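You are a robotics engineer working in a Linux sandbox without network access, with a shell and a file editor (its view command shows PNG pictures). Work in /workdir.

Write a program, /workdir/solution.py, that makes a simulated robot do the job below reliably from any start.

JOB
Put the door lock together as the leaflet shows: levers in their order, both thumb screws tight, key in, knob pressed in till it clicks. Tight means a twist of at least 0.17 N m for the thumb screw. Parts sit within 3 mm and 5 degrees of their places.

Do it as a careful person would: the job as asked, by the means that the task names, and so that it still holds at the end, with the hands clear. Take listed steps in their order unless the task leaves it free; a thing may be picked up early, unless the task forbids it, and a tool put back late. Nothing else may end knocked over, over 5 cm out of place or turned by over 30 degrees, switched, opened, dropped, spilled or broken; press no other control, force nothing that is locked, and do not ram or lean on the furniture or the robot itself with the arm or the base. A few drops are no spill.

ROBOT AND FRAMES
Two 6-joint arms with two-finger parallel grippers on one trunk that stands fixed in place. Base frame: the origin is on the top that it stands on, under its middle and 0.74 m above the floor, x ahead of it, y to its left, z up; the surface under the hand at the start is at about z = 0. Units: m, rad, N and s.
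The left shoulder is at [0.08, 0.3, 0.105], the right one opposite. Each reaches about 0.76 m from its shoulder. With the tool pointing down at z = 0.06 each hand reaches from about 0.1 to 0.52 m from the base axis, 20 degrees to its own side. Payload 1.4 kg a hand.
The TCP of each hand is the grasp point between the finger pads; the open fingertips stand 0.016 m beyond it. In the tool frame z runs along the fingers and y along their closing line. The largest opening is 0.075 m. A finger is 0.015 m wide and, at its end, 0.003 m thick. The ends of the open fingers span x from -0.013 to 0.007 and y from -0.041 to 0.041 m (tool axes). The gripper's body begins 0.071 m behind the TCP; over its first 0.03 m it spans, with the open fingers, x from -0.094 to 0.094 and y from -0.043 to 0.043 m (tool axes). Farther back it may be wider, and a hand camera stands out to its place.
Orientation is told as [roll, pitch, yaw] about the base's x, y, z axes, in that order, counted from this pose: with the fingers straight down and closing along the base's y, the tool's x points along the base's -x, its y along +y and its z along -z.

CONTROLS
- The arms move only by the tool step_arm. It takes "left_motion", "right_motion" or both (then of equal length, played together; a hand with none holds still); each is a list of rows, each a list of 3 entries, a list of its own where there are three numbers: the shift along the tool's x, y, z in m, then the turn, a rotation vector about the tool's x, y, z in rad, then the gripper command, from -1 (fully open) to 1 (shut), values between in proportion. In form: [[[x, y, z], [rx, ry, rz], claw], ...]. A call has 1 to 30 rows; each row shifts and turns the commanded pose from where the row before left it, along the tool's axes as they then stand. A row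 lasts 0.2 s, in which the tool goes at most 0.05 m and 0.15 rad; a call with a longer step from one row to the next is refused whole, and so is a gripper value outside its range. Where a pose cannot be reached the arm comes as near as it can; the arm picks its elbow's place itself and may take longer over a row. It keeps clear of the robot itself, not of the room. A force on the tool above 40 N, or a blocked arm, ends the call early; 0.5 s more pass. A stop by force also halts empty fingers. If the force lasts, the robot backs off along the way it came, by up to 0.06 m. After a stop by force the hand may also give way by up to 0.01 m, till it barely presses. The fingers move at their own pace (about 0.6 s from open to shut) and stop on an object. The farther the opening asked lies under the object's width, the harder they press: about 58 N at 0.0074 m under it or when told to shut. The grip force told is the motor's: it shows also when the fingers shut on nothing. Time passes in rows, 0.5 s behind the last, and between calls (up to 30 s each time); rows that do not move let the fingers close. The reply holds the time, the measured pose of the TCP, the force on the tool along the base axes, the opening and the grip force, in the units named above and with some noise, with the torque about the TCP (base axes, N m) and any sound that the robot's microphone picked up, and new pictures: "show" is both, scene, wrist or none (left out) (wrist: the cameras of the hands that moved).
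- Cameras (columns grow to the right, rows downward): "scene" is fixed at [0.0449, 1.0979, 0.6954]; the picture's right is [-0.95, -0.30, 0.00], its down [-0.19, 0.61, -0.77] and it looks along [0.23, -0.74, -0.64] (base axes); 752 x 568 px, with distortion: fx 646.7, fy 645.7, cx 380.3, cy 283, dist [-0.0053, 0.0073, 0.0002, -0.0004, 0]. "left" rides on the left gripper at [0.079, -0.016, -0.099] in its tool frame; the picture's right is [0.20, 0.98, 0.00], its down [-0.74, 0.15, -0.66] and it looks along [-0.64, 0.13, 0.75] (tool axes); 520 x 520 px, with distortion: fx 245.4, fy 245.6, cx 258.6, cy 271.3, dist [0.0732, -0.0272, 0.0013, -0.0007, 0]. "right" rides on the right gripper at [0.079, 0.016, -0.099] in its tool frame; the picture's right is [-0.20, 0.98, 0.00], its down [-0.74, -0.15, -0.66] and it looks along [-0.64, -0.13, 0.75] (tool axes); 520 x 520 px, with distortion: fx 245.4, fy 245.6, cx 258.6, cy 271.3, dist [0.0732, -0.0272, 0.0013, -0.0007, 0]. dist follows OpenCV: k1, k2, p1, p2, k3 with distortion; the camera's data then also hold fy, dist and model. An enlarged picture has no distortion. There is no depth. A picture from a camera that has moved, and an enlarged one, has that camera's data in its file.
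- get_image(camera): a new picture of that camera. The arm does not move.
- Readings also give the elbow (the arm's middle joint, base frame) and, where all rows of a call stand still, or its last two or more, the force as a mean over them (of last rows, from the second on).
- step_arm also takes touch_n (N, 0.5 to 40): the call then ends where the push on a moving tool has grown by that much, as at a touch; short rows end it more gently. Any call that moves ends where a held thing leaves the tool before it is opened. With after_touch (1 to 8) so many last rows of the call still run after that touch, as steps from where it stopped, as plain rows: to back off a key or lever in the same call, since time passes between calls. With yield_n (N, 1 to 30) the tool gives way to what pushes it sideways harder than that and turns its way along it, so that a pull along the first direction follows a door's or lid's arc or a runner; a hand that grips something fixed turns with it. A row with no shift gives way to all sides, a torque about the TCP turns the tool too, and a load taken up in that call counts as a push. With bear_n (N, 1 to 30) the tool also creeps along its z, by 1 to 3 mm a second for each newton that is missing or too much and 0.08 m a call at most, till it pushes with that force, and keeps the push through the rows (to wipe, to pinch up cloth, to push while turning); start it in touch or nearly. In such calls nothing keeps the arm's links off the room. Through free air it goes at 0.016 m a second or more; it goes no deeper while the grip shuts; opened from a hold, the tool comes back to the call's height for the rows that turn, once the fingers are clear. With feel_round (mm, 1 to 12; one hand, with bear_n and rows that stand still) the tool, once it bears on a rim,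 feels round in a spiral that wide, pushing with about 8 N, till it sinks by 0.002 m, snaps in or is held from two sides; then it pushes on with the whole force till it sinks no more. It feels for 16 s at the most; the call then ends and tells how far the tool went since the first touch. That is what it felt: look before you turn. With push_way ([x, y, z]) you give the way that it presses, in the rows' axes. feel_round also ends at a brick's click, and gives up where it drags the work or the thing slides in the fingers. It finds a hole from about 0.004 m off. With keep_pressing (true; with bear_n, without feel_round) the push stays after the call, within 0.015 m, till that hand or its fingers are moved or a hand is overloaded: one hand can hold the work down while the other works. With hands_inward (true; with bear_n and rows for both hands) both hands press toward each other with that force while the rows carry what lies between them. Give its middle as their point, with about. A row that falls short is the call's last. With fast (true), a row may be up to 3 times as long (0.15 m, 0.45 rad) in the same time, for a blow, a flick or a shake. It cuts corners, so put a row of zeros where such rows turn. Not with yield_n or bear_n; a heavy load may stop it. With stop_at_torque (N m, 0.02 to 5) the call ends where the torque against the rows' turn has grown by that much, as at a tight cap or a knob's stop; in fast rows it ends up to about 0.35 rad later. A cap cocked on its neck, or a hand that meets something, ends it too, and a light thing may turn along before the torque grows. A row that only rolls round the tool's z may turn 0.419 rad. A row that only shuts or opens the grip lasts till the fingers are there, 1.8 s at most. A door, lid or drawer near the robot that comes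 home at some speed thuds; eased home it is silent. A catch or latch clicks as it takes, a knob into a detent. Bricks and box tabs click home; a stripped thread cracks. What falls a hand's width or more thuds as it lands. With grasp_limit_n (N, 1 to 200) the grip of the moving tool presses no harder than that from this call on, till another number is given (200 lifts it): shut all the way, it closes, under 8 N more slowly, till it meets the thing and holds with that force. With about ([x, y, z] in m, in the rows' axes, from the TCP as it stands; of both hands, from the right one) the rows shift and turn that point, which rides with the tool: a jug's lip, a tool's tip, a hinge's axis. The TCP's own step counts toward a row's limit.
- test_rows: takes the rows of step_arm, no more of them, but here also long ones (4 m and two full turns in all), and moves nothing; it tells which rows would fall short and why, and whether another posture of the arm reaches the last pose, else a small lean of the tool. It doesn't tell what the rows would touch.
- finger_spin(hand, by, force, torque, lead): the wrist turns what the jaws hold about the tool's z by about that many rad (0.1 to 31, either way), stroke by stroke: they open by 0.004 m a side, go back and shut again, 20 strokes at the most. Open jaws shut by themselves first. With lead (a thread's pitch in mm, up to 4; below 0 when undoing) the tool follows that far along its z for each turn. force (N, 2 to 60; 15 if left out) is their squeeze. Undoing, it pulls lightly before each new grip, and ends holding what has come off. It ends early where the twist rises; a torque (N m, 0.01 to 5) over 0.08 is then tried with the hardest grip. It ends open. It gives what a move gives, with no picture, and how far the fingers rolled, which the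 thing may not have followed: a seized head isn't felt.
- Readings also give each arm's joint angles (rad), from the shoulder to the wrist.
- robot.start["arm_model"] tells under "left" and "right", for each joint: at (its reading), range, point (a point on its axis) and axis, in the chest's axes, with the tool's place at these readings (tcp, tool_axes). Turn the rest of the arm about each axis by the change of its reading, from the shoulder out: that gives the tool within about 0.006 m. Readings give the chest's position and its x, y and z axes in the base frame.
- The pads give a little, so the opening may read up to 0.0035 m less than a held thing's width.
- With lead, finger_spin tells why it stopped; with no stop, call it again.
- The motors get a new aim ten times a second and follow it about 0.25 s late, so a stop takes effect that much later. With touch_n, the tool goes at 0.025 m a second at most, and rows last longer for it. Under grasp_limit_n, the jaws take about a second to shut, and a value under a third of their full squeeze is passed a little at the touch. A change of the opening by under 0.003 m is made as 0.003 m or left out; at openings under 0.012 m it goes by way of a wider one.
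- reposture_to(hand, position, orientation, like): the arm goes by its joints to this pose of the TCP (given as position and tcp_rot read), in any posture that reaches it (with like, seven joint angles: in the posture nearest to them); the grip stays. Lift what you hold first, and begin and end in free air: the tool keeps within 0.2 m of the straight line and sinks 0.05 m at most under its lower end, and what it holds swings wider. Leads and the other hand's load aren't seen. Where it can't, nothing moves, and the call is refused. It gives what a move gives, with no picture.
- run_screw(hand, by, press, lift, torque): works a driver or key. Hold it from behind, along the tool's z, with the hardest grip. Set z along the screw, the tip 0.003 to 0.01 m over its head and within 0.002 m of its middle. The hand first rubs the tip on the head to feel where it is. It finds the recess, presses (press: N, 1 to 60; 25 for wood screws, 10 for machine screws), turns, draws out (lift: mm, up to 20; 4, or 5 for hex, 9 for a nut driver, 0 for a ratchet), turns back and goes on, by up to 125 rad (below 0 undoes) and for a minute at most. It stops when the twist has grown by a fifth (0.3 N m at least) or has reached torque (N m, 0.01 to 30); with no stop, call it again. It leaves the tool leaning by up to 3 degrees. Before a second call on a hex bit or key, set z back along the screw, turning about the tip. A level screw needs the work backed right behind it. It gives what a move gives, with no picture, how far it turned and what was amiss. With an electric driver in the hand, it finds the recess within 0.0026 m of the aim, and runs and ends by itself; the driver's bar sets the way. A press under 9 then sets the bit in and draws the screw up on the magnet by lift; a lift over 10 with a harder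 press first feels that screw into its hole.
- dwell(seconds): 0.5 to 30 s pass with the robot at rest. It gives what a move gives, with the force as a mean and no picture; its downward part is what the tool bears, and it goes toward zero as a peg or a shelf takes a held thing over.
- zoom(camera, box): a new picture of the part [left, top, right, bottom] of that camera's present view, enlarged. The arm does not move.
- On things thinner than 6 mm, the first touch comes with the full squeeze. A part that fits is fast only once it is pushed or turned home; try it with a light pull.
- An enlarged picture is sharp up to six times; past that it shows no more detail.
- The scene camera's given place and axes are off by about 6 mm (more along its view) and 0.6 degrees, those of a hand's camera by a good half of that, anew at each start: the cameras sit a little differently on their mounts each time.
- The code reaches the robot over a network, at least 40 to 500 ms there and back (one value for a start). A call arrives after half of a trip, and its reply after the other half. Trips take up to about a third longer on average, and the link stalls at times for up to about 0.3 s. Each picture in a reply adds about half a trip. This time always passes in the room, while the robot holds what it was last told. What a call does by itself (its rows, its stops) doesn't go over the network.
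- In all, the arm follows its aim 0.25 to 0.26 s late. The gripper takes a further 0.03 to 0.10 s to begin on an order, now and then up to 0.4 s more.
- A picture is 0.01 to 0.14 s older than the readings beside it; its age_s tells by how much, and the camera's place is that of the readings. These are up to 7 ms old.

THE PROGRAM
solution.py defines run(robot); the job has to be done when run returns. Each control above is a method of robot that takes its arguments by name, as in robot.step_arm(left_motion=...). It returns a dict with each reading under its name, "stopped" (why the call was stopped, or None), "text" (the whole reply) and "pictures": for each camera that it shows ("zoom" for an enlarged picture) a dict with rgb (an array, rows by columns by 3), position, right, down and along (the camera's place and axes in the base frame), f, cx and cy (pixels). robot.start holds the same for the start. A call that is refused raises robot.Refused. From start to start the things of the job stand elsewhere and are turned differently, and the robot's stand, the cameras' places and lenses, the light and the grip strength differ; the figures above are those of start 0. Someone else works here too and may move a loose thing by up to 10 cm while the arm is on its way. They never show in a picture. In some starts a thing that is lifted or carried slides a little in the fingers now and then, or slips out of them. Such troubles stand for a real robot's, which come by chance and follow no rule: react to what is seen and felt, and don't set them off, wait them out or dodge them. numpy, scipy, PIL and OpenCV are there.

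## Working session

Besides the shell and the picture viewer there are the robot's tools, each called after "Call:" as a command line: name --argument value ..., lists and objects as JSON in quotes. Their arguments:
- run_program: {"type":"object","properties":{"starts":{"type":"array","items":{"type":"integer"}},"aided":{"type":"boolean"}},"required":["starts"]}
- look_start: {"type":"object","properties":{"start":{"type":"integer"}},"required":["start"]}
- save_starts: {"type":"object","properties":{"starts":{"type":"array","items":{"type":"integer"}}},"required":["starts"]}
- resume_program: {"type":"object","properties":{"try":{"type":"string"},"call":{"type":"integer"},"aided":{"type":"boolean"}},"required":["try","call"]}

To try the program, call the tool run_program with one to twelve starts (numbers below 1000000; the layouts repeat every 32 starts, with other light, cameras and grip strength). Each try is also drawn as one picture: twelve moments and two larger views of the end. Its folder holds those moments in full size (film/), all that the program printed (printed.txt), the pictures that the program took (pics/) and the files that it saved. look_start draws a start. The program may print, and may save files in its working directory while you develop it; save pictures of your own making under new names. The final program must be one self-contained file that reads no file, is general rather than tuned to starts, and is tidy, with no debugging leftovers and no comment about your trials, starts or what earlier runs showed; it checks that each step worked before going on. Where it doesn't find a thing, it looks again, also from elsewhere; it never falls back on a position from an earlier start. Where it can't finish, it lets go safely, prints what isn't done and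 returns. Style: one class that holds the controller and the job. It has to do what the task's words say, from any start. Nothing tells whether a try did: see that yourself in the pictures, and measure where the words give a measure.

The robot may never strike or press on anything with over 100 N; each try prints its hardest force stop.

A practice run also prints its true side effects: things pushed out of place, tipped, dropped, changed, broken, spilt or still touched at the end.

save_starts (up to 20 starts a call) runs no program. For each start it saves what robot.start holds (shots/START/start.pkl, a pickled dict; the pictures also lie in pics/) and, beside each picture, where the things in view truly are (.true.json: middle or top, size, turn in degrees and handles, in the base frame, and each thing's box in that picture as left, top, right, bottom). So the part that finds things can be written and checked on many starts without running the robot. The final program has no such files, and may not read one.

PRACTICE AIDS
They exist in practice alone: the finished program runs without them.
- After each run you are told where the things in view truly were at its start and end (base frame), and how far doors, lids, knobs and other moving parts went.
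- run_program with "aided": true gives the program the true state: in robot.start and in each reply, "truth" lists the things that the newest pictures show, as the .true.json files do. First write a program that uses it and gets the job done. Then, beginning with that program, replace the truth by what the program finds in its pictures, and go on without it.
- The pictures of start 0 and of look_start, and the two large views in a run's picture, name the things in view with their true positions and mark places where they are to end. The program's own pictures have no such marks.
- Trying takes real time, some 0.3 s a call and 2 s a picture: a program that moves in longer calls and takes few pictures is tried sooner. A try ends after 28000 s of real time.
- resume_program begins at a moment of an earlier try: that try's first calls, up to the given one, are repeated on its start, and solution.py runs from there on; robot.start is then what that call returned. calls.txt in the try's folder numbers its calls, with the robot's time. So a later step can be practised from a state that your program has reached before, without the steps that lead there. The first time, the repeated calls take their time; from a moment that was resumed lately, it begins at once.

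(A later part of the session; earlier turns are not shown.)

```bash
cd /workdir; ls; wc -l src/*.py
```

```text
__pycache__
dev
pics
runs
shots
solution.py
src
src_before_tidy
start0
tools
view
    90 src/p0_head.py
   197 src/p1_shapes.py
   203 src/p2_parts.py
   197 src/p3_vision.py
   309 src/p4_ctrl.py
   390 src/p5_see.py
   473 src/p6_work.py
   111 src/p7_job.py
  1970 total
```

```bash
cd /workdir; cat src/p0_head.py src/p4_ctrl.py
```

```text
"""Puts the door lock together with the left arm, guided by its hand camera.

Things are found by fitting their known edges to the pictures. The lock case is the frame of reference
(origin under its middle, x toward the bolt ends, z up); each sight of it also corrects the arm's model.
"""
from functools import lru_cache
from types import SimpleNamespace as NS

import cv2
import numpy as np
from scipy import ndimage
from scipy.spatial import cKDTree
from scipy.spatial.transform import Rotation

MM, DEG = 1e-3, np.pi / 180
X, Y, Z = np.eye(3)


# ---------------------------------------------------------------- poses

def unit(v):
    v = np.asarray(v, float)
    return v / np.maximum(np.linalg.norm(v, axis=-1, keepdims=True), 1e-12)


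def norm(v):
    return np.linalg.norm(v, axis=-1)


def turn(vector):
    vector = np.array(vector, float)
    return Rotation.from_rotvec(vector.reshape(-1, 3)).as_matrix().reshape(vector.shape + (3,))


def turn_of(p):
    return Rotation.from_matrix(p[..., :3, :3].reshape(-1, 3, 3)).as_rotvec().reshape(p.shape[:-2] + (3,))


def pose(place=(0, 0, 0), axes=np.eye(3)):
    out = np.zeros(np.broadcast_shapes(np.shape(place)[:-1], np.shape(axes)[:-2]) + (4, 4))
    out[..., :3, :3], out[..., :3, 3], out[..., 3, 3] = axes, place, 1
    return out


def spun(vector):
    return pose(axes=turn(vector))


def inv(p):
    back = np.swapaxes(p[..., :3, :3], -1, -2)
    return pose(-(back @ p[..., :3, 3:])[..., 0], back)


def carry(p, points):
    """Points given in a pose's frame (or in each of several poses), in the outer frame."""
    points = np.asarray(points)
    return points @ np.swapaxes(p[..., :3, :3], -1, -2) + (p[..., None, :3, 3] if points.ndim > 1 else p[..., :3, 3])


def nudged(p, twist, pivot):
    """The pose turned about a pivot and shifted, both in the outer frame."""
    return pose(pivot + twist[..., :3], turn(twist[..., 3:])) @ pose(-pivot) @ p


def twist_to(p, q, pivot):
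    """The twist about a pivot that takes pose p to pose q."""
    change = pose(-pivot) @ q @ inv(p) @ pose(pivot)
    return np.concatenate([change[..., :3, 3], turn_of(change)], -1)


def lean_of(tool):
    """The angle between a tool's fingers and straight down."""
    return np.arccos(np.clip(-tool[..., 2, 2], -1, 1))


def squared_up(axes):
    u, _, v = np.linalg.svd(axes)
    return u @ v


def spread(shift, angle, most=np.inf):
    """An information matrix from standard deviations in mm and degrees, each up to a limit."""
    return np.diag(np.minimum(np.r_[np.broadcast_to(shift, 3) * MM, np.broadcast_to(angle, 3) * DEG], most) ** -2.0)


def loosened(info, doubt):
    """What a fit tells about the same pose in another view, given the doubt between the views."""
    return np.linalg.inv(3 * np.linalg.inv(info) + np.linalg.inv(doubt))


# ---------------------------------------------------------------- the robot at work

JOINTS = [0, 1, 3, 4, 5, 6]
MID = np.array([0, 0.4, 1.5, 1.2, 1.57, 0])
SHOULDER, WRIST = np.array([(0, 1, 0, 0, 0, 0), (0, 0, 0, 1, 1, 1)])
DRAG = np.array([5, 14, 14, 10, 12, 12]) * 1e-3  # how far a moving joint trails its command
SHAKE = np.array([7, 18, 18, -13, 15, 14]) * 1e-3  # a change of command that just frees a resting joint
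STIFFNESS = np.array([80, 80, 80, 10, 10, 10])  # N m a radian
STRETCHED = 0.35  # below this angle of the elbow the arm is all but straight, and follows steps of the tool poorly
ASLANT = 25 * DEG  # a round part held at more than this lean needs a second view
WIDE = 0.075
TIGHT = 0.21  # the twist (N m) from which a screw counts as tight, with room for the reading's noise
FIELD = np.array([(0.07, -0.1), (0.65, 0.82)])  # the part of the table that is searched
REACH = 0.59  # how far from its shoulder the left arm can pick a thing up
# About the room that the robot keeps between its hand and itself: centres in the tool's frame, and radii.
BALLS = np.array([(0, 45, 5, 19), (0, -45, 5, 19), (-74, 42, -85, 56), (-74, -42, -85, 56),
                  (-22, 42, -75, 56), (-22, -42, -75, 56), (77, -16, -99, 30), (-44, 0, -170, 40)]) * MM
# Likely size of the arm's flaws. Per joint: offset, gain, give under weight, play; then the stand's and camera's pose.
FLAWS = np.array([[40, 30, 30, 40, 30, 50], [3, 8, 8, 10, 4, 3], [1, 20, 20, 150, 150, 10], [3, 1, 1, 1, 1.5, 1.5],
                  [30, 30, 10, 15, 25, 50], [3.5, 3.5, 3.5, 5, 5, 5]]) * 1e-3


class Stuck(Exception):
    """The job cannot go on."""


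class Locksmith:
    """Controls the left arm and does the job with it. Poses are 4 x 4 matrices in the lock's frame, q are joint angles."""

    def __init__(self, robot):
        self.robot, self.chance = robot, np.random.default_rng(0)
        start = robot.start
        model = start['arm_model']['left']
        chest = pose(start['chest position'], np.array(start['chest axes']).T)
        self.rest, self.limits = np.array(model['at'])[JOINTS], np.array(model['range'])[JOINTS]
        self.limits[2, 0] = STRETCHED
        self.axes = unit(np.array(model['axis'])[JOINTS]) @ chest[:3, :3].T
        self.points = carry(chest, np.array(model['point'])[JOINTS])
        self.flange = chest @ pose(model['tcp'], squared_up(np.array(model['tool_axes']).T))
        self.screws = np.zeros((6, 4, 4))
        self.screws[:, :3, :3] = np.cross(np.eye(3), self.axes[:, None])
        self.screws[:, :3, 3] = np.cross(self.points, self.axes)
        self.stand, self.local, self.flaws, self.sightings = pose((0, 0, TABLE)), np.eye(4), np.zeros((6, 6)), []
        self.way, self.bias, self.opening, self.held, self.blind = np.zeros(6), np.zeros(6), WIDE, None, 0
        self.clicked = self.astray = False
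        self.read(start)
        self.command = self.home = self.q
        self.mount = inv(self.chain(self.q)[0]) @ pose_of(start['pictures']['left'])
        self.mount_seen, self.scene, self.foot = (np.zeros(6), np.zeros((6, 6))), None, None
        self.fingers = [finger_shape(side) for side in (1, -1)]
        self.body = block(-95, 10, -45, 45, -101, -68)
        self.case = build(case_solids(), pitch=1.8)
        self.parts, self.things, self.merits, self.fixed, self.seated = lock_parts(), {}, {}, [], []
        self.bounds, self.floor = [], 0.09  # the hand keeps high up till it is known what lies on the table

    # ------------------------------------------------------------ the arm's model

    def chain(self, q):
        """The tool's pose and the joints' axes and points, as the arm itself reckons them."""
        link, axes, points = np.eye(4), [], []
        for i, screw in enumerate(self.screws):
            angle = (q[..., i] - self.rest[i])[..., None, None]
            link = link @ (np.eye(4) + np.sin(angle) * screw + (1 - np.cos(angle)) * (screw @ screw))
            axes.append(link[..., :3, :3] @ self.axes[i])
            points.append(carry(link, self.points[i]))
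        return link @ self.flange, np.stack(axes, -2), np.stack(points, -2)

    def arm(self, q, way=0, flaws=None):
        """The same as they truly lie in the lock's frame, by the flaws known so far."""
        offset, gain, give, play, stand, _ = np.moveaxis(self.flaws if flaws is None else flaws, -2, 0)
        tool, axes, points = self.chain(q)
        lever = np.sum(np.cross(points - carry(tool, (-0.04, 0, -0.09))[..., None, :], Z) * axes, -1)
        tool, axes, points = self.chain(q + offset + gain * (q - MID) + give * lever + play * way)
        stand = self.local @ self.stand @ pose(stand[..., :3], turn(stand[..., 3:]))
        return stand @ tool, axes @ np.swapaxes(stand[..., :3, :3], -1, -2), carry(stand, points)

    def tool(self):
        """The tool's true pose."""
        return self.arm(self.q, self.way)[0]

    def lens(self, flaws=None):
        """The camera's true pose on the hand."""
        mount = (self.flaws if flaws is None else flaws)[..., 5, :]
        return nudged(self.mount, mount, self.mount[:3, 3])

    @staticmethod
    def jacobian(axes, points, at):
        """How each joint shifts and turns a point on the hand."""
        return np.swapaxes(np.concatenate([np.cross(axes, at[..., None, :] - points), axes], -1), -1, -2)

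    def solve(self, goals, seed=None, model=None, firm=1.0, margin=0.03):
        """Joint angles for tool poses and whether they reach them; with `firm` < 1 the tool's lean may give way."""
        model = model or self.arm
        if seed is None:
            _, axes, points = model(MID)
            out = carry(goals, (-0.044, 0, -0.165)) - points[0]
            heading = np.arctan2(np.sum(out * axes[1], -1), out @ np.cross(axes[1], Z))
            side = (turn(heading[..., None] * Z) @ axes[1])[..., None, :] @ goals[..., :3, :3]
            seed = MID + heading[..., None] * np.eye(6)[0] * np.sign(axes[0, 2])
            seed[..., 5] = np.arctan2(side[..., 0, 0], side[..., 0, 1]) * -np.sign(axes[5, 2])
        low, high = self.limits[:, 0] + margin, self.limits[:, 1] - margin
        q, weight = np.clip(seed + np.zeros(goals.shape[:-2] + (6,)), low, high), np.repeat([1, 0.2 * firm], 3)
        for _ in range(16):
            tool, axes, points = model(q)
            miss = np.concatenate([(goals - tool)[..., :3, 3], turn_of(goals @ inv(tool))], -1) * weight
            if np.abs(miss).max() < 1e-6:
                break
            rates = self.jacobian(axes, points, tool[..., :3, 3]) * weight[:, None]
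            for _ in range(2):
                back = np.swapaxes(rates, -1, -2)
                step = np.linalg.solve(back @ rates + 1e-5 * np.eye(6), back @ miss[..., None])[..., 0]
                rates = rates * ~((q <= low) & (step < 0) | (q >= high) & (step > 0))[..., None, :]
            q = np.clip(q + step / np.maximum(np.abs(step).max(-1, keepdims=True) / 0.4, 1), low, high)
        return q, norm(miss) < 0.3 * MM

    def calibrate(self):
        """Fit the arm's flaws to all sightings of the lock and of the fingers."""
        q, way, seen, pivot, weight = (np.array(v) for v in zip(*self.sightings[:12], *self.sightings[12:][-60:]))
        for _ in range(3):
            trials = self.flaws + np.vstack([np.zeros(36), 1e-5 * np.eye(36)]).reshape(37, 1, 6, 6)
            miss = twist_to(self.arm(q, way, trials)[0] @ self.lens(trials), seen, pivot)
            miss = (weight @ miss[..., None])[..., 0]
            miss = (miss / np.sqrt(1 + np.sum(miss[0] ** 2, -1, keepdims=True) / 30)).reshape(37, -1)
            rates, prior = (miss[0] - miss[1:]) / 1e-5, np.diag(FLAWS.ravel() ** -2.0)
            pull = -prior @ self.flaws.ravel()
            prior[30:, 30:] += self.mount_seen[1]
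            pull[30:] += self.mount_seen[1] @ (self.mount_seen[0] - self.flaws[5])
            self.flaws = self.flaws + np.linalg.solve(rates @ rates.T + prior, rates @ miss[0] + pull).reshape(6, 6)

    # ------------------------------------------------------------ moving

    def read(self, reply):
        """Take in the readings of a reply, and any click that it tells of."""
        self.reply, self.q = reply, np.array(reply['left_joint angles'])[JOINTS]
        self.gap = reply['left_finger_gap']
        self.clicked |= any(sound in reply.get('text', '').partition('heard')[2] for sound in ('click', 'snap'))

    def rows(self, line):
        """The steps of the tool between joint angles."""
        tools = self.chain(np.array(line))[0]
        steps = inv(tools[:-1]) @ tools[1:]
        return [[step[:3, 3].tolist(), spin.tolist(), 1 - 2 * self.opening / WIDE] for step, spin in zip(steps, turn_of(steps))]

    def play(self, commands, **limits):
        """Send joint commands, one a row. Tells whether all were carried out."""
        line = [self.command]
        for command in np.clip(commands, self.limits[:, 0] + 0.002, self.limits[:, 1] - 0.002):
            line += list(np.linspace(line[-1], command, int(self.stride(line[-1], command) / 0.045) + 2)[1:])
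        for first in range(0, len(line) - 1, 30):
            self.read(self.robot.step_arm(left_motion=self.rows(line[first:first + 31]), **limits))
            self.command = line[first:first + 31][-1]
            if self.reply['stopped'] or 'out of reach' in self.reply['text']:
                self.command, self.astray = self.q + self.bias, True
                return False
        return True

    def stride(self, a, b):
        """The length of a step between joint angles: the tool's shift, or its turn at 0.32 m a radian."""
        step = inv(self.chain(a)[0]) @ self.chain(b)[0]
        return np.maximum(norm(step[..., :3, 3]), 0.32 * norm(turn_of(step)))

    def resync(self):
        """After the robot has changed its own command, give it a known one. This needs free air."""
        command = np.clip(self.q + self.bias, self.limits[:, 0] + 0.01, self.limits[:, 1] - 0.01)
        tool = self.chain(command)[0]
        angles = Rotation.from_matrix(tool[:3, :3] * (-1, 1, -1)).as_euler('xyz')
        try:
            self.read(self.robot.reposture_to(hand='left', position=tool[:3, 3].tolist(), orientation=angles.tolist(),
                                              like=np.insert(command, 2, 0).tolist()))
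            self.command, self.astray = command, False
        except self.robot.Refused:
            pass

    def glide(self, path, pace, free=True, **limits):
        """Follow joint angles at so many m a row, leading each joint by its drag. In free air, learn its sag."""
        path = np.vstack([self.q, path])
        rows = np.r_[0, np.cumsum(self.stride(path[:-1], path[1:]) / pace + 1e-9)]
        times = np.linspace(0, rows[-1], int(np.ceil(rows[-1])) + 1)
        line = np.stack([np.interp(times, rows, column) for column in path.T], 1)
        lead = np.tanh(np.diff(line, axis=0) / 0.002)
        lead = np.vstack([lead[:1], (lead[1:] + lead[:-1]) / 2, lead[-1:]])
        done = self.play(line + self.bias + DRAG * lead, **limits)
        self.way = np.where(np.abs(lead[-1]) > 0.5, np.sign(lead[-1]), self.way)
        if done and free:
            self.learn(path[-1], 0.35 * (np.abs(lead[-1]) > 0.9))
        return done

    def learn(self, aim, gain):
        """Take up a share of each joint's miss, and most of what friction cannot account for."""
        miss = aim - self.q
        beyond = np.sign(miss) * np.maximum(np.abs(miss) - np.where(gain, 0.007, 1.5 * DRAG), 0)
        self.bias = self.bias + gain * miss + beyond * (1 - gain)

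    def shake(self, aim, joints=1, free=True, size=2.3, press=0.0):
        """Bring joints to rest at their aims by a dying quiver, which takes the friction out. Else the shoulder only presses."""
        sizes = np.linspace(size, 1, 8) * (-1) ** np.arange(8)
        still = np.where(SHOULDER, self.q + self.bias + press, self.command)
        self.play(np.where(joints, aim + self.bias, still) + np.outer(np.r_[sizes, 0], SHAKE * joints))
        self.way = self.way * (1 - joints)
        if free:
            self.learn(np.where(joints, aim, self.q), (0.4 + 0.3 * WRIST) * joints)

    def dip(self, angle, free=False):
        """Turn the shoulder alone, which raises or lowers the hand along a true arc. Tells whether nothing held it back."""
        start, way = self.q, np.sign(angle - self.q[1])
        lead = self.bias[1] + way * DRAG[1]
        end = self.q[1] + lead
        while (angle - self.q[1]) * way > 0.003:
            ahead = (end - lead - self.q[1]) * way
            if ahead > 0.02 or self.reply['stopped']:
                return False
            end += way * np.clip((angle - self.q[1]) * way, 0.006, 0.1 if free else max(0.026 - ahead, 0.006))
            command = np.where(SHOULDER, end, self.command)
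            self.play(np.linspace(self.command, command, int(norm(command - self.command) / 0.012) + 2)[1:])
            top, now, meant = self.chain(np.array([start, self.q, np.where(SHOULDER, self.q, start)]))[0][:, 2, 3]
            if top - now < 0.6 * (top - meant) - MM and not free:
                return False  # a leaning wrist gives way instead
        return True

    def line_to(self, goal, count=6):
        """Joint angles along the straight way of the tool to a pose."""
        here = self.tool()
        way = twist_to(here, goal, here[:3, 3])
        return self.solve(nudged(here, np.outer(np.arange(1, count + 1) / count, way), here[:3, 3]), self.q, margin=0.01)[0]

    def set_fingers(self, opening, **limits):
        self.opening = float(np.clip(opening, 0, WIDE))
        self.play([self.command] * 3, **limits)

    # ------------------------------------------------------------ keeping clear

    def known(self, *skip):
        """All things (shape, pose) that are known to lie on the table."""
        return self.fixed + [thing for name, thing in self.things.items() if name not in skip]

    def room(self, points, skip=(), most=0.03, floor=TABLE):
        """How far points lie from the table and the known things, up to a limit."""
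        flat = points.reshape(-1, 3)
        out, low, high = np.minimum(flat[:, 2] - floor, most), flat.min(0), flat.max(0)
        for shape, place in self.known(*skip) + self.bounds:
            middle = carry(place, shape.middle)
            if norm(np.maximum(np.maximum(low - middle, middle - high), 0)) < shape.size / 2 + most:
                out = np.minimum(out, distance(shape, carry(inv(place), flat), most))
        return out.reshape(points.shape[:-1])

    def clearance(self, q, opening, skip=(), most=0.012, load=None):
        """The least room round the hand, the wrist and a load (points in the tool's frame) at joint angles."""
        tool, axes, points = self.arm(q)
        hand = hand_points(round(opening, 3))
        wrist = np.stack([points[..., 3, :], points[..., 4, :] + 0.03 * axes[..., 4, :], points[..., 5, :]], -2)
        fine, out = hand[:, 3] < 6 * MM, self.room(wrist, skip, 0.045 + most, self.floor).min(-1) - 0.045
        for some in (hand[fine], hand[~fine]):
            room = self.room(carry(tool, some[:, :3]), skip, most + some[:, 3].max(), self.floor)
            out = np.minimum(out, (room - some[:, 3]).min(-1))
        if load is not None:
            out = np.minimum(out, self.room(carry(tool, load), skip, most).min(-1))
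        return np.minimum(out, most)

    def elbow_room(self, q):
        """About how far the hand keeps from the shoulder, the upper arm and the robot's pole."""
        tool, _, points = self.chain(q)
        balls, foot, out = carry(tool, BALLS[:, :3]), self.points[0] * (1, 1, 0), np.inf
        for a, b, radius in ((foot, foot + 0.08 * Z, 0.06), (points[..., 1:2, :], points[..., 2:3, :], 0.03),
                             (0 * X, 0.4 * Z - 0.2 * X, 0.05)):
            share = np.clip(np.sum((balls - a) * (b - a), -1) / norm(b - a) ** 2, 0, 1)[..., None]
            out = np.minimum(out, (norm(balls - a - share * (b - a)) - BALLS[:, 3]).min(-1) - radius)
        return out

    def allowed(self, path):
        """Whether the robot would follow these joint angles; it is asked only where the hand comes near its body."""
        if self.elbow_room(path).min() > 0.025:
            return True
        line = np.vstack([self.command, path[::-1][::1 + len(path) // 30][::-1] + self.bias])
        return 'fall short' not in self.robot.test_rows(left_motion=self.rows(line))['text']

    def ways_to(self, goal):
        """Paths to joint angles, from the straight one to ever higher and wider ones."""
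        ends = np.array([self.q, goal])
        tools, _, points = self.arm(ends)
        out = (tools[:, :3, 3] - points[:, 0]) * (1, 1, 0)
        easier = unit(out) * (np.clip(norm(out), 0.27, np.maximum(norm(out) - 0.06, 0.3)) - norm(out))[:, None]
        for height in (-1, 0.05, 0.07, 0.09, 0.115, 0.14, 0.17, 0.21):
            for drawn in (0 * easier, easier)[:1 + (height > 0.06)]:
                rise = np.maximum(height - tools[:, 2, 3], 0)[:, None] * Z
                midway = 0.5 * rise + drawn * (norm(out) < 0.27)[:, None] / 4
                via = self.solve(pose([midway, rise + drawn]) @ tools, ends, firm=0.2)[0]
                marks = np.array([ends[0], via[0, 0], via[1, 0], via[1, 1], via[0, 1], ends[1]])
                counts = (self.stride(marks[:-1], marks[1:]) / 0.012).astype(int) + 2
                yield np.vstack([marks[:1]] + [np.linspace(a, b, n)[1:] for a, b, n in zip(marks, marks[1:], counts)])

    def travel(self, goal):
        """Go to joint angles by the lowest way that keeps clear of everything, also of things that may have been moved."""
        if np.abs(self.bias).max() > (0.15 if self.held else 0.03):  # more than sag: the reckoning of the command has drifted
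            self.bias, self.astray = np.zeros(6) + (self.held.sag if self.held else 0), True
        if self.astray:
            self.resync()
        self.local, best = np.eye(4), None
        load = carry(self.held.grip, thinned(self.held.shape.skin, 5 * MM)) if self.held else None
        for path in self.ways_to(goal):
            room = self.clearance(path, max(self.gap, self.opening), most=0.025, load=load)
            gone = np.r_[0, np.cumsum(self.stride(path[:-1], path[1:]))]
            left, lowest = gone[-1] - gone, carry(self.arm(path)[0], TIP * Z[None] if load is None else load)[..., 2].min(1)
            spare = min((room - np.minimum(np.minimum(room[0] + 0.15 * gone, room[-1] + 0.15 * left) - MM, 0.014)).min(),
                        (lowest - np.minimum(np.minimum(lowest[0] + 0.3 * gone, lowest[-1] + 0.3 * left) - 0.01, 0.04)).min())
            if (best is None or spare > best[0]) and spare > -0.03 and self.allowed(path[1:]):
                best = spare, path, np.minimum(0.004 + 1.3 * room, 0.012 + 0.6 * np.minimum(gone, left))
                if spare >= 0:
                    break
        return best is not None and self.glide(best[1][1:], np.clip(best[2][1:], 0.005, 0.028 if self.held else 0.038))
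```

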